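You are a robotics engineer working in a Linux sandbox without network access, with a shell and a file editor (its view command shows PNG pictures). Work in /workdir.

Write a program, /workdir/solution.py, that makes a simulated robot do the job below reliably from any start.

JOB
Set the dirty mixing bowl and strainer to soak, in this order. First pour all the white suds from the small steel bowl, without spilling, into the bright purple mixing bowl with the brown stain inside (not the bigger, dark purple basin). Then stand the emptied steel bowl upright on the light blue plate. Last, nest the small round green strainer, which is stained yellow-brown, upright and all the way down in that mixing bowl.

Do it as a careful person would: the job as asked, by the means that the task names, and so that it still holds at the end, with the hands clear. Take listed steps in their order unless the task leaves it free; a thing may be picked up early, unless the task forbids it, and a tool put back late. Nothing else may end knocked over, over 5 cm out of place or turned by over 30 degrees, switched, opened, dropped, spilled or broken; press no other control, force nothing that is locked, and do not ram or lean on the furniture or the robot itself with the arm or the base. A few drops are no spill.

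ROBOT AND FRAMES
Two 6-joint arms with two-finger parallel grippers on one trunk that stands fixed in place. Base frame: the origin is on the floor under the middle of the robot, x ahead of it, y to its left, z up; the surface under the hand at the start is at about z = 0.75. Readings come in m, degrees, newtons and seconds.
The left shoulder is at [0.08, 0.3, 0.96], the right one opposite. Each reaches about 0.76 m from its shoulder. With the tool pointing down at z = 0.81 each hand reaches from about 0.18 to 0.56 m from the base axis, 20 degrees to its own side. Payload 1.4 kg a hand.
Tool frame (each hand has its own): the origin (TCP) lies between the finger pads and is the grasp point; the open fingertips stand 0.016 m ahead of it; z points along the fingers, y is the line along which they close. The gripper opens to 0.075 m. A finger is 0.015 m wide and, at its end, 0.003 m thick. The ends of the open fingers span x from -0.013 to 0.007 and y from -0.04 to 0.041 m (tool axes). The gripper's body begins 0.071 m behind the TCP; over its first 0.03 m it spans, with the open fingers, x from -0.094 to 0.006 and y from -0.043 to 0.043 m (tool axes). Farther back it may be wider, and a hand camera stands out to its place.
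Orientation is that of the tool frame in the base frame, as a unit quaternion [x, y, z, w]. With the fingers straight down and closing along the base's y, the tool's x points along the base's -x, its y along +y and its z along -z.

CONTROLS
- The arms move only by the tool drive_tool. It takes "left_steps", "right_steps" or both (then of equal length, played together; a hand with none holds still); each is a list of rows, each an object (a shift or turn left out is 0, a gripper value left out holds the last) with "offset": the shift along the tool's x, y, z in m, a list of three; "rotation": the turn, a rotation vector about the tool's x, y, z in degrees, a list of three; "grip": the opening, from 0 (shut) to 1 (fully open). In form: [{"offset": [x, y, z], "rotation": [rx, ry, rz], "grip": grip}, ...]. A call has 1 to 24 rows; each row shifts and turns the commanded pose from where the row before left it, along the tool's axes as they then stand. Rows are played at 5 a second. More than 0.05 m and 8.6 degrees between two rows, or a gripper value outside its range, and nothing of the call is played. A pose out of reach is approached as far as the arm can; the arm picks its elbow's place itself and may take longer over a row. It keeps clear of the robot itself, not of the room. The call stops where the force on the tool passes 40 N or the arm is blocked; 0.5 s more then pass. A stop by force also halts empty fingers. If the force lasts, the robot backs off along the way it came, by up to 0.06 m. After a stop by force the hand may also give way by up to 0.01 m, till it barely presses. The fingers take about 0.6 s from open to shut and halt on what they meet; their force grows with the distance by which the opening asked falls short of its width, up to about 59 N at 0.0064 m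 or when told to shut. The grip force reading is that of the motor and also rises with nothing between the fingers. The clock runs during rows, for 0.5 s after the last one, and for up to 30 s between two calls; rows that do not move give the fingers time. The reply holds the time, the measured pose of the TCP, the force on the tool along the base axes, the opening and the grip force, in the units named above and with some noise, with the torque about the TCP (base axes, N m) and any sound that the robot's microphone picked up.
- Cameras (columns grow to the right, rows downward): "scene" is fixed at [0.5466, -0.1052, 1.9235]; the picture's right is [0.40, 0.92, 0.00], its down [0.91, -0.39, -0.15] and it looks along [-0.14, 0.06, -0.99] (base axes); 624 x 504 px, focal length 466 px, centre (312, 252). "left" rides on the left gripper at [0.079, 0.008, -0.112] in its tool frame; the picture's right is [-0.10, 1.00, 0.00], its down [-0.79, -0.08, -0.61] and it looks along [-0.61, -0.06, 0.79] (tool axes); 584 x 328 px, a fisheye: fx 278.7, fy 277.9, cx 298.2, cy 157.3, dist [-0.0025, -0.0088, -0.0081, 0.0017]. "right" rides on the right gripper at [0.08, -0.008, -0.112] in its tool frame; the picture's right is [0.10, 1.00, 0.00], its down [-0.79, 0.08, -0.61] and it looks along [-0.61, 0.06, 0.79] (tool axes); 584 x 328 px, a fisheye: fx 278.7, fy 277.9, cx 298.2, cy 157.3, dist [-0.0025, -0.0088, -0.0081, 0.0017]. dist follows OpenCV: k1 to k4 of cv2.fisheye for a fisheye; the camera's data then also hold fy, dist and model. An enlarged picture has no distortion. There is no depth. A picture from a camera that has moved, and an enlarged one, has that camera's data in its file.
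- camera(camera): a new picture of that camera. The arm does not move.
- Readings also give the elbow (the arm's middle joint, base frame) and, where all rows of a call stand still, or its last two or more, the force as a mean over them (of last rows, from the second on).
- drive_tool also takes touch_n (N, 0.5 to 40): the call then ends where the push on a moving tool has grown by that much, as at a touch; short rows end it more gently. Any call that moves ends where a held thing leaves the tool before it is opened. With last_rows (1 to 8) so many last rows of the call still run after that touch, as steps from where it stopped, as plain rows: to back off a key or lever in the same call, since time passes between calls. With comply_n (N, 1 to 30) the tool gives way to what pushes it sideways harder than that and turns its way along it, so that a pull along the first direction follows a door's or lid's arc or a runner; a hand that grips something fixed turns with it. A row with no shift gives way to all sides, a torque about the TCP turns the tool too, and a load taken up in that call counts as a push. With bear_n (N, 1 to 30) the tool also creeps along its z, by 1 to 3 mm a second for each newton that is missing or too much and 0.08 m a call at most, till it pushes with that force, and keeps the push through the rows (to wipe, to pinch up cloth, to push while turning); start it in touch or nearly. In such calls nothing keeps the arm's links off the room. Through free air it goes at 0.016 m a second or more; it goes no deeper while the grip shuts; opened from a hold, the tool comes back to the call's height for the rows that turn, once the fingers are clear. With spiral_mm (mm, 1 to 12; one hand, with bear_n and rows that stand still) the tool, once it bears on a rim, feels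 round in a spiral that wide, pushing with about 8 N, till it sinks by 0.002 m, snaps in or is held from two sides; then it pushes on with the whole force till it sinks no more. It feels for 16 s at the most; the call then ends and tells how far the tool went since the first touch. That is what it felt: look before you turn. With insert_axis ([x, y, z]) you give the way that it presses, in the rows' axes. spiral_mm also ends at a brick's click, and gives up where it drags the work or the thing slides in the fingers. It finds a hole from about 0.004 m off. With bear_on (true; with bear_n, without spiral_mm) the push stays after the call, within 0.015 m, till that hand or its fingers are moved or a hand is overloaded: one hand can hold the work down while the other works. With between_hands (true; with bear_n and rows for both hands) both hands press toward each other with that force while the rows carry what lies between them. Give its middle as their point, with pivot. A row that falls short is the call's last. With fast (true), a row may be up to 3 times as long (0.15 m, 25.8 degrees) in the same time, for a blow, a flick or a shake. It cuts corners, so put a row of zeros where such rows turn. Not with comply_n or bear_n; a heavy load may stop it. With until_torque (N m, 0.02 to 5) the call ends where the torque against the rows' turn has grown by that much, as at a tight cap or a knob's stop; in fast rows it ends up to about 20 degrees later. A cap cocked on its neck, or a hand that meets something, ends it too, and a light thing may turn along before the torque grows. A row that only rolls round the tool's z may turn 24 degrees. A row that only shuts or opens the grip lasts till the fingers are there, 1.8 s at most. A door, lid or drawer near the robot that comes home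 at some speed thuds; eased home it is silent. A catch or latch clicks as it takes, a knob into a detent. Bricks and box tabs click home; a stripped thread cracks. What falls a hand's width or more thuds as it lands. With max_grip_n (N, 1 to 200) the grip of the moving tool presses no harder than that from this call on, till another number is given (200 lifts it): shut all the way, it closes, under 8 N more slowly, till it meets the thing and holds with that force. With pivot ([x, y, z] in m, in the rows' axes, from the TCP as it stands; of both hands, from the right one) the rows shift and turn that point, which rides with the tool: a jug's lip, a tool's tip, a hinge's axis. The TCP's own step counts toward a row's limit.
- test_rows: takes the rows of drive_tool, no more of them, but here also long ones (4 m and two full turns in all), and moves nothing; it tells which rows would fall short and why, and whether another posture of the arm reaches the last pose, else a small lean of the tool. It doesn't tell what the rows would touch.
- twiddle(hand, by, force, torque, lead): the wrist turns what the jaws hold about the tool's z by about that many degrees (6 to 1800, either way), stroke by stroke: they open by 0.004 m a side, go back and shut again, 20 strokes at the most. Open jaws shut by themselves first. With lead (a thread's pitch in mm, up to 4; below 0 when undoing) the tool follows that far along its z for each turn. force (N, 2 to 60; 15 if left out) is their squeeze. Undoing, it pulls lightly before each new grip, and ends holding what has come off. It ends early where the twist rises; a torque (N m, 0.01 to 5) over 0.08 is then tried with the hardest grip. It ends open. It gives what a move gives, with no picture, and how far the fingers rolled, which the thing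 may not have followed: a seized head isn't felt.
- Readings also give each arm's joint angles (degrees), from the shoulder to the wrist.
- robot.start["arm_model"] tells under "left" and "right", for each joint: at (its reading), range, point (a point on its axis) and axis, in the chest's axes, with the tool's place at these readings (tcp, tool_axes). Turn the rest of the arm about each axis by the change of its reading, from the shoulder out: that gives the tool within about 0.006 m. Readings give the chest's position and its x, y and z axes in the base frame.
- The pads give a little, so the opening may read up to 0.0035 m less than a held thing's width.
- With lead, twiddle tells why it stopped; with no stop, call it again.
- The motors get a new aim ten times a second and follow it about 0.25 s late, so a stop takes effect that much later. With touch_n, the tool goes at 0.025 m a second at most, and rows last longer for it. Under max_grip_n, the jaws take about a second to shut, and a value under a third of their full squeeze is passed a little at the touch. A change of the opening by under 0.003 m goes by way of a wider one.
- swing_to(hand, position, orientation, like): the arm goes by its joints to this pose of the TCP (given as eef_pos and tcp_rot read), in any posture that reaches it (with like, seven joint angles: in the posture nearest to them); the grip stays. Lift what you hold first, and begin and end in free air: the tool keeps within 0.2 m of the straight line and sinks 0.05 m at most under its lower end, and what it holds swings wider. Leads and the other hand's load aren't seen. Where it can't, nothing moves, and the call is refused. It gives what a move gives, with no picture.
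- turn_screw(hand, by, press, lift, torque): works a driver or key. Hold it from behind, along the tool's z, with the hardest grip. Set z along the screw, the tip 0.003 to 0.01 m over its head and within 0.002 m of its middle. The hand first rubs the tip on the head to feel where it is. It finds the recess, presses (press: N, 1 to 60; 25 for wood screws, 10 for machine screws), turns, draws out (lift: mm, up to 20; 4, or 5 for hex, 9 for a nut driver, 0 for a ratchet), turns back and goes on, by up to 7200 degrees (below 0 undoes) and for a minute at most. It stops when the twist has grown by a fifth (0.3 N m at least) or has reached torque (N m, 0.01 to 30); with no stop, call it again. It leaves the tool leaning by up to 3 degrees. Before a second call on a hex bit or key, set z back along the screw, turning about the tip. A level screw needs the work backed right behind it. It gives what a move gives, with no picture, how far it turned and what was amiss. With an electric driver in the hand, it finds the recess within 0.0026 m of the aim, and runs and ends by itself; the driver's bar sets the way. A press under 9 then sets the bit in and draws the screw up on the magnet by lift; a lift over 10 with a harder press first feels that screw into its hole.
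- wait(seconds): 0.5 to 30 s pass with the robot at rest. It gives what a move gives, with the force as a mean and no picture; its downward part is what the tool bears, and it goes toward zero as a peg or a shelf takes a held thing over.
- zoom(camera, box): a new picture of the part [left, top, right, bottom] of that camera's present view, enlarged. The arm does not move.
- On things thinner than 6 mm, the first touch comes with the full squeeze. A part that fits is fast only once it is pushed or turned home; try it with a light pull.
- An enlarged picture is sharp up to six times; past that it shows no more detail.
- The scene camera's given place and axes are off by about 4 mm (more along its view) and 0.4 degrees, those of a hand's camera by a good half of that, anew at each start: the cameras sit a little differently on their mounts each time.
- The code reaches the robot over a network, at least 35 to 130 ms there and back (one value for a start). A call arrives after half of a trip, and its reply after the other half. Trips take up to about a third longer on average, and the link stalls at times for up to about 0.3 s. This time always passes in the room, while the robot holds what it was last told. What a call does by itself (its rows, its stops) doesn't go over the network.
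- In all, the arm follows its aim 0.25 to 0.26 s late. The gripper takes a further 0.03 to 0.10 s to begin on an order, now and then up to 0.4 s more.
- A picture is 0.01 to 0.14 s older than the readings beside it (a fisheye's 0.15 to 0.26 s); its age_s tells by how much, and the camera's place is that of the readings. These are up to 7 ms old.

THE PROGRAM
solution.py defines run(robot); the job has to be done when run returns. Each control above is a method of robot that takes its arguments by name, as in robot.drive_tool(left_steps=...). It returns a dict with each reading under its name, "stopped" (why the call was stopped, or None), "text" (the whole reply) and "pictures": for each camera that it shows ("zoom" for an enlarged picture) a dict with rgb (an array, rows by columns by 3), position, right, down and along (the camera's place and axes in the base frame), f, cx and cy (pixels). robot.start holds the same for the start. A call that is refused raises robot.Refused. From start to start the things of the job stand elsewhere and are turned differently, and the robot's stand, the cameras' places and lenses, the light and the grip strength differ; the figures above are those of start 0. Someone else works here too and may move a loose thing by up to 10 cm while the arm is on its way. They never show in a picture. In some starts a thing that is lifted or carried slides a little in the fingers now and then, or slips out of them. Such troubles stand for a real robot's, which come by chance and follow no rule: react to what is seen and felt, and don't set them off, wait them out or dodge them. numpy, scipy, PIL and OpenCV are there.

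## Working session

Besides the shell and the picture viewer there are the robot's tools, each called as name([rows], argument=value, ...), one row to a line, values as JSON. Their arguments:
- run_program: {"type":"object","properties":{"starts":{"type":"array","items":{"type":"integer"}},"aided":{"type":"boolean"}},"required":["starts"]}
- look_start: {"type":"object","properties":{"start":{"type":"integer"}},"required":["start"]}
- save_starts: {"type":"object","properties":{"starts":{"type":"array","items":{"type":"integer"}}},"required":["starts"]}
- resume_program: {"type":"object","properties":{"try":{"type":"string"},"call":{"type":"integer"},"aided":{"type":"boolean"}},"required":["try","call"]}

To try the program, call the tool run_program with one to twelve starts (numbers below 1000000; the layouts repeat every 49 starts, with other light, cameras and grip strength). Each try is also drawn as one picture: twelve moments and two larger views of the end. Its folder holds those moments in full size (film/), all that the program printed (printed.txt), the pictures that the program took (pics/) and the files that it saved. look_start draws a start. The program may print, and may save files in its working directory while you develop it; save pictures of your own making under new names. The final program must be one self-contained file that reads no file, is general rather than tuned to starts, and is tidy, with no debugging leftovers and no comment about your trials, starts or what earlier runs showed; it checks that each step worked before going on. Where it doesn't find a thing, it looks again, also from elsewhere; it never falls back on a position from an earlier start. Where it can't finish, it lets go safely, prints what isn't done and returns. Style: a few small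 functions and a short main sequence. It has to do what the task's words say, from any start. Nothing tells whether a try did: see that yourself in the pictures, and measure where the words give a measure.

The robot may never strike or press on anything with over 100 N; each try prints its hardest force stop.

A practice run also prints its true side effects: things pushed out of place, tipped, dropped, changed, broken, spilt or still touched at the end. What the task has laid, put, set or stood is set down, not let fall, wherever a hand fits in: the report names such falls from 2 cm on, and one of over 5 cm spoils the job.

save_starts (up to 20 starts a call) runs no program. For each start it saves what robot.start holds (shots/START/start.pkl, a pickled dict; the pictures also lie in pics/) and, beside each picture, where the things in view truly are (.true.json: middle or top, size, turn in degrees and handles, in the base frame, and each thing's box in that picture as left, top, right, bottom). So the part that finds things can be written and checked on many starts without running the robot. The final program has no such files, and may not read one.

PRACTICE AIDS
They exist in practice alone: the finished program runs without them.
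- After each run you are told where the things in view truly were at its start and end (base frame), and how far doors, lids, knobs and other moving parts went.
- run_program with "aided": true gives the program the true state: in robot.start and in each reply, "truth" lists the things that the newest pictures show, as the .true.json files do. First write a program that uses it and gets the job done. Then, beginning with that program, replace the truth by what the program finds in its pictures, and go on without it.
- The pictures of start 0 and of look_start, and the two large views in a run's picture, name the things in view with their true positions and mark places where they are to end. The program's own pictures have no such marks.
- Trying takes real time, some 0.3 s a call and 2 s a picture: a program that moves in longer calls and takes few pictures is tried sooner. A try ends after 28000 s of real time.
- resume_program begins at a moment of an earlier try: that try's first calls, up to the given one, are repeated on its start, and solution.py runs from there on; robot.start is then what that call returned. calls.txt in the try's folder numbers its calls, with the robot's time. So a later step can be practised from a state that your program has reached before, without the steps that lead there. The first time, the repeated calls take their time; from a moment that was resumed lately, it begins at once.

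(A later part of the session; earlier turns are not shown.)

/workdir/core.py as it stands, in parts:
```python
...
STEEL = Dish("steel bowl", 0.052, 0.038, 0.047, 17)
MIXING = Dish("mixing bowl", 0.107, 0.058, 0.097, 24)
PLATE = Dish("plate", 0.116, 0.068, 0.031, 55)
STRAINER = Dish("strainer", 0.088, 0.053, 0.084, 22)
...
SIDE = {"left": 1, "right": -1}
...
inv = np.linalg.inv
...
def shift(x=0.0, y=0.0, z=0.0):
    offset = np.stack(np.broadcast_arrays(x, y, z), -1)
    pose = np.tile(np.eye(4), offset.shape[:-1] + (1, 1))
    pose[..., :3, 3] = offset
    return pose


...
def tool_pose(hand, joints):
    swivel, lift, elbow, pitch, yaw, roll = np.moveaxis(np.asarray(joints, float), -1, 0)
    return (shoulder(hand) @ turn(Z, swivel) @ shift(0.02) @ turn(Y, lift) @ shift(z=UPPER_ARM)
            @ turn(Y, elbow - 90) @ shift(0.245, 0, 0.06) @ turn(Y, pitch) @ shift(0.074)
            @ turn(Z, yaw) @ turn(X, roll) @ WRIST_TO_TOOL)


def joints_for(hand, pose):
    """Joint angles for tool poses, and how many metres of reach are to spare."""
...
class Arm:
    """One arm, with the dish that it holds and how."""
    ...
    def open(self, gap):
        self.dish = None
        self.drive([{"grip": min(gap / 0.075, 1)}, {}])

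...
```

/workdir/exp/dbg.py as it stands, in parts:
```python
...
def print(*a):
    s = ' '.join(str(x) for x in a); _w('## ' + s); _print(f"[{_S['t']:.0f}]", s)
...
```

```bash
cd /workdir && cat tools/ov.py; cat > tools/cal.py <<'E'
import sys, glob, pickle, re; sys.path.insert(0,'/workdir')
from core import *
from scipy.optimize import least_squares
np.set_printoptions(precision=1, suppress=True, linewidth=200)
NAME={'steel bowl':('sauce bowl',STEEL),'mixing bowl':('mixing bowl',MIXING),'plate':('deep plate',PLATE),'strainer':('deep strainer',STRAINER)}
def campose(p):
    T=shift(*p['position']); T[:3,:3]=np.array([p['right'],p['down'],p['along']]).T; return T
class R: pass
def load(run):
    s=int(run.split('start')[1])%49
    r=R(); r.start=pickle.load(open(f'shots/{s}/start.pkl','rb'))
    mount={h: inv(Arm(r,h).pose)@campose(r.start['pictures'][h]) for h in SIDE}
    L=pickle.load(open(run+'/log.pkl','rb')); out=[]
    hands={}
    for l in open(run+'/trace.txt'):
        m=re.match(r'\s*(\d+)\s+\S+ \S+ ([lr]) n=',l)
        if m: hands[int(m[1])]={'l':'left','r':'right'}[m[2]]
    for i,e in enumerate(L):
        if e['pic'].get('model')!='fisheye': continue
        fs=[f for f in e['fits'] if f['who'].endswith('sight') and 'hand_over' not in f['who']]
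        if not fs: continue
        h=hands[max(k for k in hands if k<=e['n'])]
        tool=campose(e['pic'])@inv(mount[h])
        for name in {f['dish'] for f in fs}:
            f=max([f for f in fs if f['dish']==name],key=lambda f:f['match'])
            out.append(dict(i=i,hand=h,tool=tool,q=joints_for(h,tool)[0],dish=name,pose=f['pose'],match=f['match'],truth=e['truth'].get(NAME[name][0]),who=f['who'],after=len({f['dish'] for f in fs})>1))
    return out
def corr(h,q,d): return tool_pose(h,q+d)@inv(tool_pose(h,q))
if __name__=='__main__':
  E=[]
  for run in sorted(glob.glob('runs/01[34]_*')):
    o=load(run)
    tgt=[v for v in o if v['dish']=='mixing bowl' and v['after']]
    if not tgt: continue
    t=tgt[-1]; h=t['hand']
    obs=[v for v in o if v['hand']==h and v['i']<t['i'] and v['dish']!='mixing bowl' and v['match']>(0.45 if v['dish']!='plate' else 0.3) and not (v['after'] and v['dish']!='plate')]
    def res(d,obs):
        return np.r_[np.concatenate([np.degrees((corr(h,v['q'],d)@v['pose'])[:2,2])/1.5 for v in obs]), d/np.array([1,1,1,3,3,3])]
    d=least_squares(res,np.zeros(6),args=(obs,)).x
    st=[v for v in obs if v['dish']=='strainer'][-1:]
    d1=least_squares(res,np.zeros(6),args=(st,)).x
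    toolfixed=(t['tool']@inv(st[0]['tool'])@st[0]['pose'])
    # error as a rotation fixed in the tool frame
    up=st[0]['pose'][:3,2]; rv=np.cross(up,[0,0,1]); rv=t['tool'][:3,:3]@st[0]['tool'][:3,:3].T@rv
    e2=np.degrees(Rotation.from_rotvec(rv).apply(t['pose'][:3,2])[:2])
    raw=np.degrees(t['pose'][:2,2]); e=np.degrees((corr(h,t['q'],d)@t['pose'])[:2,2]); e1=np.degrees((corr(h,t['q'],d1)@t['pose'])[:2,2])
    print(run[5:],h[0],f"m={t['match']:.2f}",'raw',raw,'all',e,'last',e1,'toolfixed',e2,'d',d, 'rms %.1f'%np.sqrt(np.mean((1.5*res(d,obs)[:-6])**2)))
    if t['match']>0.3: E.append([np.hypot(*x) for x in (raw,e,e1,e2)])
  print(np.mean(E,0),np.max(E,0))
E
python3 tools/cal.py
```

```text
"""ov.py run out idx... : overlay of logged fits (guess yellow, fit red)"""
import sys, pickle, numpy as np, cv2
sys.path.insert(0, '/workdir')
import core as c
from PIL import Image
D = {d.name: d for d in (c.STEEL, c.MIXING, c.PLATE, c.STRAINER)}
def draw(e, label=''):
    v = c.View(e['pic']); im = np.ascontiguousarray(e['pic']['rgb'].copy())
    for f in e['fits']:
        for P, col in ((f['guess'], (255, 255, 0)), (f['pose'], (255, 0, 0))):
            u, w = v.pixels(c.carried(P, c.RING * D[f['dish']].radius))
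            for a, b in zip(u, w):
                if abs(a) < 2000 and abs(b) < 2000: cv2.circle(im, (int(a), int(b)), 1, col, -1)
    cv2.putText(im, label + ' ' + ' '.join(f"{f['dish'][:5]} {f['match']:.2f}" for f in e['fits']), (4, 14), 0, 0.5, (0, 255, 0), 1)
    return im
def sheet(ims, out, cols=2):
    H = max(i.shape[0] for i in ims); W = max(i.shape[1] for i in ims)
    rows = -(-len(ims) // cols); S = np.zeros((rows * H, cols * W, 3), np.uint8)
    for k, i in enumerate(ims): S[k // cols * H:k // cols * H + i.shape[0], k % cols * W:k % cols * W + i.shape[1]] = i
    Image.fromarray(S).save(out)
if __name__ == '__main__':
    ims = []
    for a in sys.argv[2:]:
        if not a.isdigit(): run = a; L = pickle.load(open(f'/workdir/runs/{run}/log.pkl', 'rb'))
        else: ims.append(draw(L[int(a)], f'{run} #{a}'))
    sheet(ims, f'/workdir/view/{sys.argv[1]}.png', 2 if len(ims) < 7 else 3)
013_start18 l m=0.22 raw [-4.2  7.4] all [-3.4  6.8] last [-3.8  6.6] toolfixed [-3.4  6.9] d [-0.   0.1  0.1  0.9 -1.2  1.8] rms 0.4
013_start2 l m=0.56 raw [-2.1  3.3] all [-1.3  0.7] last [-1.3  1.2] toolfixed [-2.6  0.4] d [-0.   0.2  0.2  1.6  1.4  1.5] rms 0.4
013_start20 l m=0.53 raw [-4.4  3.1] all [-0.9  1.4] last [-1.4  2. ] toolfixed [-4.2 -1.1] d [-0.   0.4  0.4  3.2  0.4  0.4] rms 0.4
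013_start21 l m=0.58 raw [-0.5  0.8] all [-1.2  1.4] last [0.2 1.5] toolfixed [0.7 0.6] d [ 0.  -0.  -0.  -0.4 -1.3  2. ] rms 0.4
013_start22 r m=0.58 raw [-2.  -0.3] all [-1.6  0.5] last [-1.4  0.6] toolfixed [-1.   0.6] d [-0.   0.1  0.1  0.7 -0.8  0.4] rms 0.5
013_start23 r m=0.58 raw [-4.  -0.3] all [-1.4 -0.9] last [-1.5 -1.1] toolfixed [-1.1  0.3] d [ 0.   0.2  0.2  1.4 -0.1  3.1] rms 0.6
013_start24 l m=0.54 raw [-0.7  1.4] all [-1.  1.] last [-0.4  1. ] toolfixed [-0.9  0.8] d [0.  0.  0.  0.  0.2 0.6] rms 0.3
013_start25 l m=0.56 raw [1.9 1.1] all [-1.7  1. ] last [-0.3  0.9] toolfixed [0.  3.1] d [ 0.  -0.3 -0.3 -2.4  0.8  2.1] rms 0.3
013_start26 r m=0.60 raw [-5.  -3.5] all [-1.   0.4] last [-1.9  1.5] toolfixed [-0.2  0.7] d [ 0.   0.4  0.4  4.  -1.3 -2. ] rms 1.3
013_start27 r m=0.57 raw [-4.  -0.7] all [-0.7 -1. ] last [-1.3 -1.2] toolfixed [-1.5  1.1] d [-0.   0.3  0.3  2.4  1.3  0.5] rms 0.3
013_start28 l m=0.48 raw [-1.4  0.9] all [-1.4  1.8] last [-1.1  1.2] toolfixed [-0.9  1. ] d [-0.  -0.  -0.  -0.2 -1.2  0.4] rms 0.2
013_start29 l m=0.53 raw [-0.2  3.1] all [-0.6  2.1] last [0.6 1.7] toolfixed [1.2 1.8] d [-0.   0.   0.   0.4  1.4 -0.7] rms 0.7
014_start30 l m=0.60 raw [-5.3  2.1] all [-0.9 -0.5] last [-1.2  0.3] toolfixed [-1.7 -1.9] d [-0.   0.5  0.5  4.3  1.1  0.7] rms 0.4
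014_start31 l m=0.53 raw [-1.9  2.7] all [-1.7  1.9] last [-1.8  2.5] toolfixed [-2.1  2.4] d [ 0.   0.   0.   0.3  1.1 -0.6] rms 0.4
014_start32 r m=0.56 raw [-4.4 -0.8] all [-1.3 -1.7] last [-1.5 -1.4] toolfixed [-1.9  1.7] d [-0.   0.3  0.3  2.3  1.   0.8] rms 0.6
014_start33 r m=0.58 raw [-4.1 -2.3] all [-2.5 -0.8] last [-2.4 -0.6] toolfixed [-1.6 -1. ] d [ 0.   0.2  0.2  1.9 -0.5  0.4] rms 0.5
014_start34 l m=0.53 raw [-3.3  2.1] all [-1.2  2.4] last [-0.8  1.8] toolfixed [-0.2  3. ] d [ 0.   0.1  0.1  0.7 -0.9 -1.9] rms 0.8
014_start35 r m=0.53 raw [-2.2 -2.6] all [-1.1 -2. ] last [-0.9 -1.9] toolfixed [-0.8 -1.4] d [ 0.   0.1  0.1  0.8 -1.   1.2] rms 0.6
014_start36 r m=0.55 raw [-2.2 -1.3] all [-1.4 -0.7] last [-1.5 -0.4] toolfixed [-1.8  0. ] d [-0.   0.1  0.1  0.8  0.3 -0.7] rms 0.9
014_start37 l m=0.19 raw [-7.2 12. ] all [ 1.2 15.4] last [-0.4 15.6] toolfixed [1.5 9. ] d [ 0.   0.7  0.7  6.3  0.4 -3.9] rms 0.5
014_start38 l m=0.58 raw [-0.3  2.5] all [-1.   0.4] last [-0.7  0.6] toolfixed [-1.8  0.4] d [-0.   0.1  0.1  0.8  1.2  2.3] rms 0.5
014_start39 l m=0.57 raw [-1.1  4.6] all [-0.8  1.2] last [-0.7  2.5] toolfixed [-2.6  1.9] d [0.  0.2 0.2 1.5 3.1 0.3] rms 0.4
014_start40 l m=0.55 raw [1.  4.3] all [-1.3  1.3] last [0.5 0.9] toolfixed [-2.  1.] d [0.  0.  0.  0.2 1.3 6. ] rms 0.4
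014_start45 l m=0.57 raw [3.6 3.3] all [0.7 1.3] last [1.1 1.8] toolfixed [0.5 4.5] d [-0.  -0.3 -0.3 -2.4  0.9  1. ] rms 0.2
[3.6 1.8 1.8 2.2] [6.1 2.7 3.1 4.6]
```

```bash
cd /workdir && cat > tools/cal2.py <<'E'
import sys; sys.path.insert(0,'/workdir/tools')
from cal import *
rows=[]
for run in sorted(glob.glob('runs/01[34]_*')):
    o=load(run)
    for h in SIDE:
        obs=[v for v in o if v['hand']==h and v['match']>(0.45 if v['dish']!='plate' else 0.3) and not v['after'] and v['dish']!='mixing bowl' and v['truth']]
        if not obs: continue
        def res(d,obs): return np.r_[np.concatenate([np.degrees((corr(h,v['q'],np.r_[0,0,0,d])@v['pose'])[:2,2])/1.0 for v in obs]), d/3]
        d=np.r_[0,0,0,least_squares(res,np.zeros(3),args=(obs,)).x]
        s=''
        for name in NAME:
            vs=[v for v in obs if v['dish']==name]
            if not vs: continue
            v=vs[-1] if name!='plate' else vs[0]; D=NAME[name][1]; tc=np.r_[v['truth'][0][:2],0.75+D.height]
            a=1000*(v['pose'][:3,3]-tc); b=1000*((corr(h,v['q'],d)@v['pose'])[:3,3]-tc)
            s+=f" | {name[:5]} {a.round()} -> {b.round()}"; rows.append(np.r_[a,b])
        print(run[9:],h[0],d[3:],s)
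rows=np.array(rows); print('mean',rows.mean(0),'sd',rows.std(0),'max',np.abs(rows).max(0))
E
python3 tools/cal2.py; cut -c1-230 runs/013_start18/trace.txt | grep -v "stops so" | grep -A45 "nest_strainer/set_down/travel" | tail -42
```

```text
start18 l [ 1.4 -1.3  2.1]  | plate [-2.  1. -5.] -> [-6. -3. -3.] | strai [-0. -3.  4.] -> [-7. -9.  1.]
start18 r [2.8 1.4 0.3]  | steel [-6.  0. 12.] -> [-15.   6.   5.]
start2 l [2.  1.  2.1]  | plate [ 7. -3. -3.] -> [-2.  1. -5.] | strai [1. 5. 3.] -> [-7.  9. -5.]
start2 r [ 2.6 -0.2 -1.3]  | steel [-3.  4. 11.] -> [-13.   2.   4.]
start20 l [4.  0.3 0.5]  | plate [ 2. 10. -1.] -> [-16.   6.  -0.] | strai [-3. -5. 12.] -> [-17.  -0.  -1.]
start20 r [-0.5  0.5  0.6]  | steel [-4.  2. -1.] -> [-1.  4.  1.]
start21 l [-0.3 -1.5  2.1]  | plate [-1. -1. -4.] -> [ 3. -5. -3.] | strai [ 3.  4. -1.] -> [-0. -4. -1.]
start21 r [-0.5 -0.8 -0.3]  | steel [-3. -5.  4.] -> [-2. -8.  2.]
start22 l [ 2.4 -0.  -1.3]  | plate [ 6. -1. -0.] -> [-8. -3.  2.]
start22 r [ 0.9 -1.1  1. ]  | steel [-4.  0.  5.] -> [-6. -3.  3.] | strai [-4.  2.  9.] -> [-4. -3.  6.]
start23 l [-0.6 -0.3  0.2]  | plate [ 1. -0. -7.] -> [ 5. -1. -7.]
start23 r [ 1.9 -0.4  3.8]  | steel [-3.  6.  1.] -> [-7.  2. -1.] | strai [-4.  6.  5.] -> [-5.  0.  1.]
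start24 l [0.1 0.4 0.2]  | steel [3. 1. 0.] -> [ 4.  2. -1.] | plate [ 4. -4. -7.] -> [ 3. -2. -8.] | strai [ 4.  3. -4.] -> [ 4.  4. -5.]
start25 l [-2.9  0.6  2.5]  | plate [-3. -7. -0.] -> [12. -1. -7.] | strai [  2.   6. -12.] -> [11.  1. -5.]
start25 r [ 0.1 -1.2 -0.2]  | steel [-6. -5.  5.] -> [-7. -8.  3.]
start26 l [-1.1 -1.3  0.2]  | plate [-2. -1. -6.] -> [ 4. -5. -4.]
start26 r [ 5.1 -0.7 -2.8]  | steel [-12.  -8.  15.] -> [-31.  -7.   1.] | strai [-0. -2. 21.] -> [-15.  -5.  -1.]
start27 l [ 0.7 -1.3 -0.5]  | plate [ 4. -1. -6.] -> [ 2. -7. -3.]
start27 r [3.  1.3 0.5]  | steel [-7. -6. -2.] -> [-17.  -0.  -1.] | strai [-4.  7.  9.] -> [-15.   8.  -1.]
start28 l [-0.1 -1.2  0.4]  | plate [-2.  6. -6.] -> [-1.  2. -5.] | strai [ 4.  2. -7.] -> [ 1. -2. -6.]
start28 r [1.2 1.8 1. ]  | steel [-5. -8. -5.] -> [-9. -2. -1.]
start29 l [ 0.5  1.2 -0.6]  | plate [ 6. -7. -3.] -> [ 2. -3. -4.] | strai [ -1. -17.   1.] -> [  1. -12.  -2.]
start29 r [ 1.6 -2.8 -2.8]  | steel [ 1. -8.  8.] -> [ -8. -13.   1.]
start30 l [5.4 1.  0.9]  | plate [8. 1. 2.] -> [-20.  -1.  -1.] | strai [-5. -4. 25.] -> [-16.   1.  -1.]
start30 r [ 0.4  0.5 -0.1]  | steel [ 1. -0.  3.] -> [-1.  1.  2.]
start31 l [ 0.3  1.  -0.6]  | plate [ 5. -3. -2.] -> [ 2. -0. -3.] | strai [-2. -3. -1.] -> [-2.  1. -2.]
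start31 r [-0.4 -2.4 -0.6]  | steel [-4.  4.  0.] -> [-2. -2.  2.]
start32 l [ 2.7 -1.8 -1.4]  | plate [  5.   0. -10.] -> [ -9. -11.  -4.]
start32 r [2.9 0.7 1.2]  | steel [-5. -2.  5.] -> [-14.   3.  -1.] | strai [-3.  5. 12.] -> [-12.   3.   3.]
start33 l [-2.1  0.5  1.1]  | plate [-5. -3. -2.] -> [ 6.  2. -5.]
start33 r [ 2.4 -0.9  0.9]  | steel [ 4. -2.  6.] -> [-3. -6. -0.] | strai [ 4. -3. 10.] -> [-2. -8.  1.]
start34 l [ 0.9 -1.  -2. ]  | plate [ 5.  0. -7.] -> [-1. -7. -4.] | strai [ -2. -18.   2.] -> [ -6. -19.  -4.]
start34 r [ 1.4 -1.1 -1.1]  | steel [ 2. -1.  9.] -> [-4. -4.  4.]
start35 l [ 1.7 -1.6 -0.8]  | plate [ 6.  4. -9.] -> [-4. -5. -5.]
start35 r [ 1.  -1.4  2. ]  | steel [-1.  2.  3.] -> [-2. -3.  1.] | strai [-1.  4.  4.] -> [ 0. -1.  1.]
start36 r [ 0.9  0.6 -1.1]  | steel [-6.  1.  1.] -> [-11.   2.  -1.] | strai [-3.  0.  3.] -> [-8.  2. -1.]
start37 l [ 7.4  0.6 -4.7]  | steel [ -3. -13.   2.] -> [-28.  -4.   2.] | strai [-18.   9.   6.] -> [-32.  -7.   1.]
start38 l [1.1 0.8 2.9]  | plate [ 1.  3. -1.] -> [-4.  8. -3.] | strai [-3.  2.  5.] -> [-8.  4. -3.]
start38 r [-1.1  0.  -0. ]  | steel [-2.  6. -1.] -> [2. 5. 2.]
start39 l [1.8 3.  0.5]  | plate [ 6. -4.  1.] -> [-6.  8. -1.] | strai [-3.  1. 10.] -> [-3. 13.  1.]
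start39 r [-0.4 -0.6 -0. ]  | steel [-2. -0.  0.] -> [ 0. -2.  1.]
start40 l [0.4 1.1 6.6]  | plate [-9. -4.  3.] -> [-5.  8. -3.] | strai [6. 7. 7.] -> [-2.  6.  1.]
start40 r [1.2 2.7 1. ]  | steel [-6. -5. -6.] -> [-8.  3. -0.]
start45 l [-2.7  0.7  1.5]  | steel [ 4.  7. -0.] -> [15.  7. -3.] | strai [ 3. -5. -3.] -> [ 9.  2. -4.]
mean [-0.7 -0.6  1.8 -5.  -0.9 -1.1] sd [4.7 5.4 6.9 9.  5.7 3. ] max [17.9 17.7 25.  32.2 18.7  7.9]
116  161.7 nest_strainer/set_down/travel l n=12 p=[ 0.377 -0.039  0.971] q=[-50  22  83  49  -5  70] g=0.0039 F=6 str=[0.448, -0.082, 0.928]/1 
117  161.7     #36 check_hold strainer 0.55 d=[1. 2. 1.] dn=[-0.  0.] n=[-1. -0.] tcp r=83 z=-5
118  161.7     nest_strainer/set_down/line_up/check_unmoved/search steel bowl 0.93 [0.417 0.231]
118  161.7     nest_strainer/set_down/line_up/check_unmoved/search mixing bowl 0.35 [ 0.451 -0.078]
118  161.7     nest_strainer/set_down/line_up/check_unmoved/search plate 0.50 [0.42  0.228]
118  161.7     #37 line_up strainer 0.78 d=[ 5.  1. -0.] dn=[-1. -0.] n=[ 0. -1.] tcp r=5 z=1
118  161.7     #36 sight mixing bowl 0.27 d=[ 2. -4.  4.] dn=[-1.  2.] n=[-1.  2.] tcp r=7 z=126
118  161.7     #36 sight mixing bowl 0.27 d=[ 2. -4.  2.] dn=[-0.  1.] n=[-0.  1.] tcp r=7 z=127
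119  166.2 nest_strainer/set_down/move l n=10 p=[ 0.38  -0.041  0.926] q=[-50  22  94  35  -6  68] g=0.0039 F=2 str=[0.451, -0.084, 0.887]/1 
120  167.6 nest_strainer/set_down/move l n=4 p=[ 0.381 -0.04   0.912] q=[-49  24  95  34  -6  68] g=0.0039 F=3 str=[0.452, -0.082, 0.872]/0 
121  167.6     #38 check_hold strainer 0.59 d=[-1. -0. -1.] dn=[-0.  0.] n=[-1.  1.] tcp r=83 z=-4
121  167.6     #38 sight mixing bowl 0.23 d=[ 2. -4. -2.] dn=[-0.  1.] n=[-0.  1.] tcp r=2 z=73
121  167.6     #38 sight mixing bowl 0.23 d=[ 0.  1. -4.] dn=[ 0. -1.] n=[-1.  1.] tcp r=2 z=72
122  170.6 nest_strainer/set_down/move l n=9 p=[ 0.385 -0.043  0.87 ] q=[-49  28  99  26  -6  68] g=0.0039 F=1 str=[0.456, -0.084, 0.829]/0 
123  171.8 nest_strainer/set_down/move l n=3 p=[ 0.383 -0.041  0.866] q=[-49  28 100  26  -6  69] g=0.0039 F=1 str=[0.453, -0.084, 0.825]/0 
124  171.8 nest_strainer/set_down/check_hold camera str=[0.453, -0.083, 0.825]/0
124  171.8     #39 check_hold strainer 0.63 d=[-0.  1. -0.] dn=[ 0. -0.] n=[-0.  1.] tcp r=83 z=-4
124  171.8     #39 sight mixing bowl 0.26 d=[ 1. -2.  9.] dn=[-3.  7.] n=[-3.  7.] tcp r=3 z=16
124  171.8     #39 sight mixing bowl 0.17 d=[-1.  0. -3.] dn=[ 0. -1.] n=[-0.  0.] tcp r=1 z=28
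125  173.9 nest_strainer/set_down/move l n=4 p=[ 0.384 -0.041  0.848] q=[-49  27 109  13  -7  68] g=0.0039 F=4 str=[0.456, -0.085, 0.814]/5 
126  175.1 nest_strainer/set_down/move l n=3 p=[ 0.382 -0.04   0.851] q=[-49  26 109  12  -8  67] g=0.0039 F=4 str=[0.454, -0.084, 0.817]/6 
127  175.1     #40 check_hold strainer 0.60 d=[-0. -1.  0.] dn=[-0.  0.] n=[-3.  7.] tcp r=84 z=-4
127  175.1     #40 sight mixing bowl 0.22 d=[ 1. -3.  9.] dn=[-4.  7.] n=[-4.  7.] tcp r=2 z=9
127  175.1     #40 sight mixing bowl 0.23 d=[-2. -3. -2.] dn=[-1.  1.] n=[-4.  8.] tcp r=5 z=10
128  177.1 nest_strainer/set_down/move l n=4 p=[ 0.382 -0.044  0.849] q=[-49  26 111   8  -8  67] g=0.0039 F=3 str=[0.457, -0.086, 0.817]/8 
129  178.5 nest_strainer/set_down/move l n=4 p=[ 0.383 -0.046  0.848] q=[-49  26 112   7  -8  67] g=0.0039 F=5 mix=[0.453, -0.083, 0.799]/0 str=[0.459, -0.088, 0.818]/8 
130  178.5     #41 check_hold strainer 0.59 d=[-0.  2. -1.] dn=[0. 0.] n=[-5.  9.] tcp r=84 z=-3
131  180.5 nest_strainer/set_down/let_go/open l n=2 p=[ 0.385 -0.046  0.85 ] q=[-49  26 111   7  -7  67] g=0.0078 F=1 mix=[0.454, -0.082, 0.799]/0 str=[0.459, -0.083, 0.81]/0 
132  183.3 nest_strainer/set_down/let_go l n=11 p=[ 0.371 -0.031  0.876] q=[-49  20 113  13  -8  68] g=0.0078 F=4 mix=[0.451, -0.08, 0.799]/0 str=[0.443, -0.067, 0.833]/3 
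133  183.3     #42 sight mixing bowl 0.22 d=[ 1.  1. -0.] dn=[-0. -0.] n=[-4.  7.] tcp r=94 z=36
133  183.3     #42 sight strainer 0.32 d=[  0. -18.  13.] dn=[-0. -2.] n=[-5.  5.] tcp r=106 z=29
133  183.3 ## seated [ 0.    -0.018  0.004] [-0.413 -2.337]
135  186.0 nest_strainer/set_down/rise l n=7 p=[ 0.37  -0.028  0.925] q=[-49  15 107  24  -8  68] g=0.0078 F=2 str=[0.451, -0.08, 0.797]/1 
137  191.5 rests_on/survey/park/travel l n=24 p=[0.259 0.443 1.073] q=[ 36 -46 128  40  -3  11] g=0.0078 F=2 
138  193.5 rests_on/survey/park/travel l n=7 p=[0.197 0.462 1.074] q=[ 51 -58 132  42  -2   0] g=0.0078 F=2 
140  196.4 rests_on/survey/park/travel r n=11 p=[ 0.197 -0.46   1.07 ] q=[-50 -58 133  42   0   0] g=0.0452 F=2 
141  196.4     rests_on/survey/search steel bowl 0.93 [0.417 0.232]
141  196.4     rests_on/survey/search mixing bowl 0.95 [ 0.448 -0.077]
141  196.4     rests_on/survey/search plate 0.75 [0.42  0.228]
141  196.4     rests_on/survey/search strainer 0.98 [ 0.448 -0.077]
141  196.4 ## Done.
```

```bash
cd /workdir && cat > tools/cal3.py <<'E'
import sys; sys.path.insert(0,'/workdir/tools')
from cal import *
Q0=np.array([0,26.5,92.7,61.6,0,0])
def corr2(h,q,d):
    d=np.r_[0,0,0,d]; e=(tool_pose(h,Q0+d)-tool_pose(h,Q0))[:3,3]
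    return shift(*-e)@corr(h,q,d)
data=[(run,load(run)) for run in sorted(glob.glob('runs/01[34]_*'))]
for usez in (0,1):
  rows=[];pred=[]
  for run,o in data:
    for h in SIDE:
        obs=[v for v in o if v['hand']==h and v['match']>(0.45 if v['dish']!='plate' else 0.3) and not v['after'] and v['dish']!='mixing bowl' and v['truth']]
        if not obs: continue
        def err(v,d):
            P=corr2(h,v['q'],d)@v['pose']; D=NAME[v['dish']][1]
            return np.r_[1000*(P[:3,3]-np.r_[v['truth'][0][:2],0.75+D.height]),np.degrees(P[:2,2])]
        def res(d,obs): return np.r_[np.concatenate([err(v,d)[2:]/[4 if usez else 1e9,1,1] for v in obs]), d/3]
        d=least_squares(res,np.zeros(3),args=(obs,)).x
        s=''
        for name in NAME:
            vs=[v for v in obs if v['dish']==name]
            if not vs: continue
            v=vs[-1] if name!='plate' else vs[0]
            a=err(v,np.zeros(3)); b=err(v,d)
            s+=f" | {name[:5]} {a.round()} -> {b.round()}"; rows.append(np.r_[a,b])
            rest=[w for w in obs if w['dish']!=name]
            if rest: pred.append(np.r_[a,err(v,least_squares(res,np.zeros(3),args=(rest,)).x)])
        if not usez: print(run[9:],h[0],d,s)
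  for n,r in (('fit',rows),('left out',pred)):
    r=np.array(r); print(n,'mean',r.mean(0),'sd',r.std(0),'max',np.abs(r).max(0))
E
python3 tools/cal3.py
```

```text
start18 l [ 1.4 -1.3  2.1]  | plate [-2.  1. -5.  0. -1.] -> [-1. -1. -5.  0.  1.] | strai [-0. -3.  4. -1.  1.] -> [-1. -6. -0. -0.  0.]
start18 r [2.8 1.4 0.3]  | steel [-6.  0. 12. -3.  2.] -> [-3.  2.  2. -0.  0.]
start2 l [2.  1.  2.1]  | plate [ 7. -3. -3. -1.  1.] -> [ 6. -4. -7.  0. -0.] | strai [ 1.  5.  3. -1.  3.] -> [ 1.  4. -7.  0.  0.]
start2 r [ 2.6 -0.2 -1.3]  | steel [-3.  4. 11. -3. -1.] -> [-2.  4.  2. -0. -0.]
start20 l [4.  0.3 0.5]  | plate [ 2. 10. -1. -3. -1.] -> [ 1.  5. -4.  0. -0.] | strai [-3. -5. 12. -4.  1.] -> [-1. -2. -5. -0. -0.]
start20 r [-0.5  0.5  0.6]  | steel [-4.  2. -1.  0.  1.] -> [-3.  2.  1. -0.  0.]
start21 l [-0.3 -1.5  2.1]  | plate [-1. -1. -4.  2. -1.] -> [ 2. -2. -3.  0.  0.] | strai [ 3.  4. -1. -1. -1.] -> [-2. -1. -1. -0. -1.]
start21 r [-0.5 -0.8 -0.3]  | steel [-3. -5.  4.  0. -1.] -> [-4. -5.  3.  0.  0.]
start22 l [ 2.4 -0.  -1.3]  | plate [ 6. -1. -0. -3. -1.] -> [ 2. -2. -0.  0. -0.]
start22 r [ 0.9 -1.1  1. ]  | steel [-4.  0.  5. -0.  0.] -> [-2. -0.  2.  0.  0.] | strai [-4.  2.  9. -1. -1.] -> [-0. -1.  5. -0. -0.]
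start23 l [-0.6 -0.3  0.2]  | plate [ 1. -0. -7.  1. -1.] -> [ 2. -0. -7.  0. -1.]
start23 r [ 1.9 -0.4  3.8]  | steel [-3.  6.  1.  1.  1.] -> [ 1. -0. -2.  1.  0.] | strai [-4.  6.  5. -3.  1.] -> [ 3. -2. -1. -1. -0.]
start24 l [0.1 0.4 0.2]  | steel [ 3.  1.  0.  1. -0.] -> [ 4.  1. -1.  0. -1.] | plate [ 4. -4. -7. -0.  0.] -> [ 4. -4. -8.  0.  0.] | strai [ 4.  3. -4. -0.  1.] -> [ 5.  3. -5. -0.  0.]
start25 l [-2.9  0.6  2.5]  | plate [-3. -7. -0.  4.  1.] -> [-0. -4. -5.  0. -0.] | strai [  2.   6. -12.   3.   1.] -> [-1. -2. -3. -0.  0.]
start25 r [ 0.1 -1.2 -0.2]  | steel [-6. -5.  5. -0. -1.] -> [-6. -4.  3. -0. -0.]
start26 l [-1.1 -1.3  0.2]  | plate [-2. -1. -6.  1. -1.] -> [-1. -2. -3. -0. -0.]
start26 r [ 5.1 -0.7 -2.8]  | steel [-12.  -8.  15.  -5.  -0.] -> [-10.  -3.  -4.   1.   1.] | strai [-0. -2. 21. -4. -5.] -> [ 6. -1. -6. -0. -2.]
start27 l [ 0.7 -1.3 -0.5]  | plate [ 4. -1. -6. -0. -2.] -> [ 5. -3. -4.  0. -0.]
start27 r [3.  1.3 0.5]  | steel [-7. -6. -2. -2.  2.] -> [-5. -4. -4.  0.  0.] | strai [-4.  7.  9. -3.  1.] -> [-2.  4. -4.  0.  0.]
start28 l [-0.1 -1.2  0.4]  | plate [-2.  6. -6.  1. -1.] -> [-1.  5. -5.  0.  0.] | strai [ 4.  2. -7. -0. -0.] -> [ 1.  1. -6. -0.  0.]
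start28 r [1.2 1.8 1. ]  | steel [-5. -8. -5. -1.  2.] -> [-4. -8. -3.  0. -0.]
start29 l [ 0.5  1.2 -0.6]  | plate [ 6. -7. -3.  0.  1.] -> [ 4. -6. -4.  1.  0.] | strai [ -1. -17.   1.  -2.   1.] -> [  3. -15.  -3.  -1.   1.]
start29 r [ 1.6 -2.8 -2.8]  | steel [ 1. -8.  8. -3. -3.] -> [-2. -3. -0.  0. -0.]
start30 l [5.4 1.  0.9]  | plate [ 8.  1.  2. -5.  0.] -> [ 3. -5. -6.  0.  0.] | strai [-5. -4. 25. -5.  2.] -> [ 7. -2. -6. -0. -1.]
start30 r [ 0.4  0.5 -0.1]  | steel [ 1. -0.  3. -1.  0.] -> [ 0. -1.  1.  0.  0.]
start31 l [ 0.3  1.  -0.6]  | plate [ 5. -3. -2. -0.  1.] -> [ 4. -3. -3.  0. -0.] | strai [-2. -3. -1. -0.  0.] -> [-0. -1. -2. -0. -0.]
start31 r [-0.4 -2.4 -0.6]  | steel [-4.  4.  0.  1. -3.] -> [-4.  5.  2. -0. -0.]
start32 l [ 2.7 -1.8 -1.4]  | plate [  5.   0. -10.  -3.  -3.] -> [ 2. -4. -7.  0. -0.]
start32 r [2.9 0.7 1.2]  | steel [-5. -2.  5. -1.  2.] -> [-2. -1. -4.  1.  0.] | strai [-3.  5. 12. -4. -0.] -> [ 0.  0.  0. -1. -0.]
start33 l [-2.1  0.5  1.1]  | plate [-5. -3. -2.  3.  1.] -> [-3. -1. -4. -0. -0.]
start33 r [ 2.4 -0.9  0.9]  | steel [ 4. -2.  6. -2.  0.] -> [ 7. -4. -2.  0.  1.] | strai [ 4. -3. 10. -3. -1.] -> [ 8. -6. -1. -0. -0.]
start34 l [ 0.9 -1.  -2. ]  | plate [ 5.  0. -7. -1. -0.] -> [ 3. -2. -4.  1.  1.] | strai [ -2. -18.   2.  -3.  -1.] -> [ -2. -14.  -5.  -1.   0.]
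start34 r [ 1.4 -1.1 -1.1]  | steel [ 2. -1.  9. -2. -2.] -> [ 2.  0.  3. -0. -0.]
start35 l [ 1.7 -1.6 -0.8]  | plate [ 6.  4. -9. -1. -2.] -> [ 4.  0. -6.  1. -0.]
start35 r [ 1.  -1.4  2. ]  | steel [-1.  2.  3. -1.  0.] -> [ 2. -0.  0. -0.  0.] | strai [-1.  4.  4. -2. -1.] -> [ 5.  2. -0. -0. -0.]
start36 r [ 0.9  0.6 -1.1]  | steel [-6.  1.  1. -0.  1.] -> [-7.  1. -2.  1.  1.] | strai [-3.  0.  3. -1. -1.] -> [-4.  1. -2.  0. -0.]
start37 l [ 7.4  0.6 -4.7]  | steel [ -3. -13.   2. -10.   4.] -> [ 2. -2. -6. -1. -0.] | strai [-18.   9.   6.  -6.  -7.] -> [-2. -5. -7. -0. -0.]
start38 l [1.1 0.8 2.9]  | plate [ 1.  3. -1.  1.  1.] -> [ 1.  4. -4.  1. -0.] | strai [-3.  2.  5. -1.  3.] -> [-3. -1. -4. -0. -0.]
start38 r [-1.1  0.  -0. ]  | steel [-2.  6. -1.  1.  0.] -> [-3.  5.  3. -0.  0.]
start39 l [1.8 3.  0.5]  | plate [ 6. -4.  1. -2.  3.] -> [ 2. -1. -3.  0.  1.] | strai [-3.  1. 10. -1.  3.] -> [ 4.  4. -1. -0. -0.]
start39 r [-0.4 -0.6 -0. ]  | steel [-2. -0.  0.  0. -0.] -> [-2. -0.  1. -0.  0.]
start40 l [0.4 1.1 6.6]  | plate [-9. -4.  3.  3.  2.] -> [-4. -0. -3. -0.  0.] | strai [ 6.  7.  7. -0.  4.] -> [-1. -2.  1. -0.  0.]
start40 r [1.2 2.7 1. ]  | steel [-6. -5. -6. -1.  4.] -> [-4. -5. -2. -0.  0.]
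start45 l [-2.7  0.7  1.5]  | steel [ 4.  7. -0.  4. -0.] -> [ 4.  4. -1. -0. -0.] | strai [ 3. -5. -3.  2.  3.] -> [-3. -1. -2.  0. -0.]
fit mean [-0.7 -0.6  1.8 -1.   0.2  0.2 -1.3 -2.4  0.   0. ] sd [4.7 5.4 6.9 2.3 1.9 3.6 3.8 3.  0.4 0.5] max [17.9 17.7 25.   9.8  7.3 10.4 14.6  8.   1.3  2. ]
left out mean [-0.6 -0.5  2.5 -1.2  0.4  0.2 -0.8 -1.2 -0.   0.2] sd [5.  5.9 7.  2.5 1.9 4.  4.6 4.9 1.4 1.2] max [17.9 17.7 25.   9.8  7.3 11.  17.2 16.   3.9  3.8]
fit mean [-0.7 -0.6  1.8 -1.   0.2  0.2 -1.2 -1.7 -0.1  0.1] sd [4.7 5.4 6.9 2.3 1.9 3.4 3.8 2.  0.5 0.5] max [17.9 17.7 25.   9.8  7.3 10.3 14.7  7.1  1.2  2.4]
left out mean [-0.6 -0.5  2.5 -1.2  0.4  0.3 -0.3  0.2 -0.4  0.4] sd [5.  5.9 7.  2.5 1.9 4.  4.4 5.  1.3 1.4] max [17.9 17.7 25.   9.8  7.3  9.7 15.1 16.9  3.2  4.1]
```

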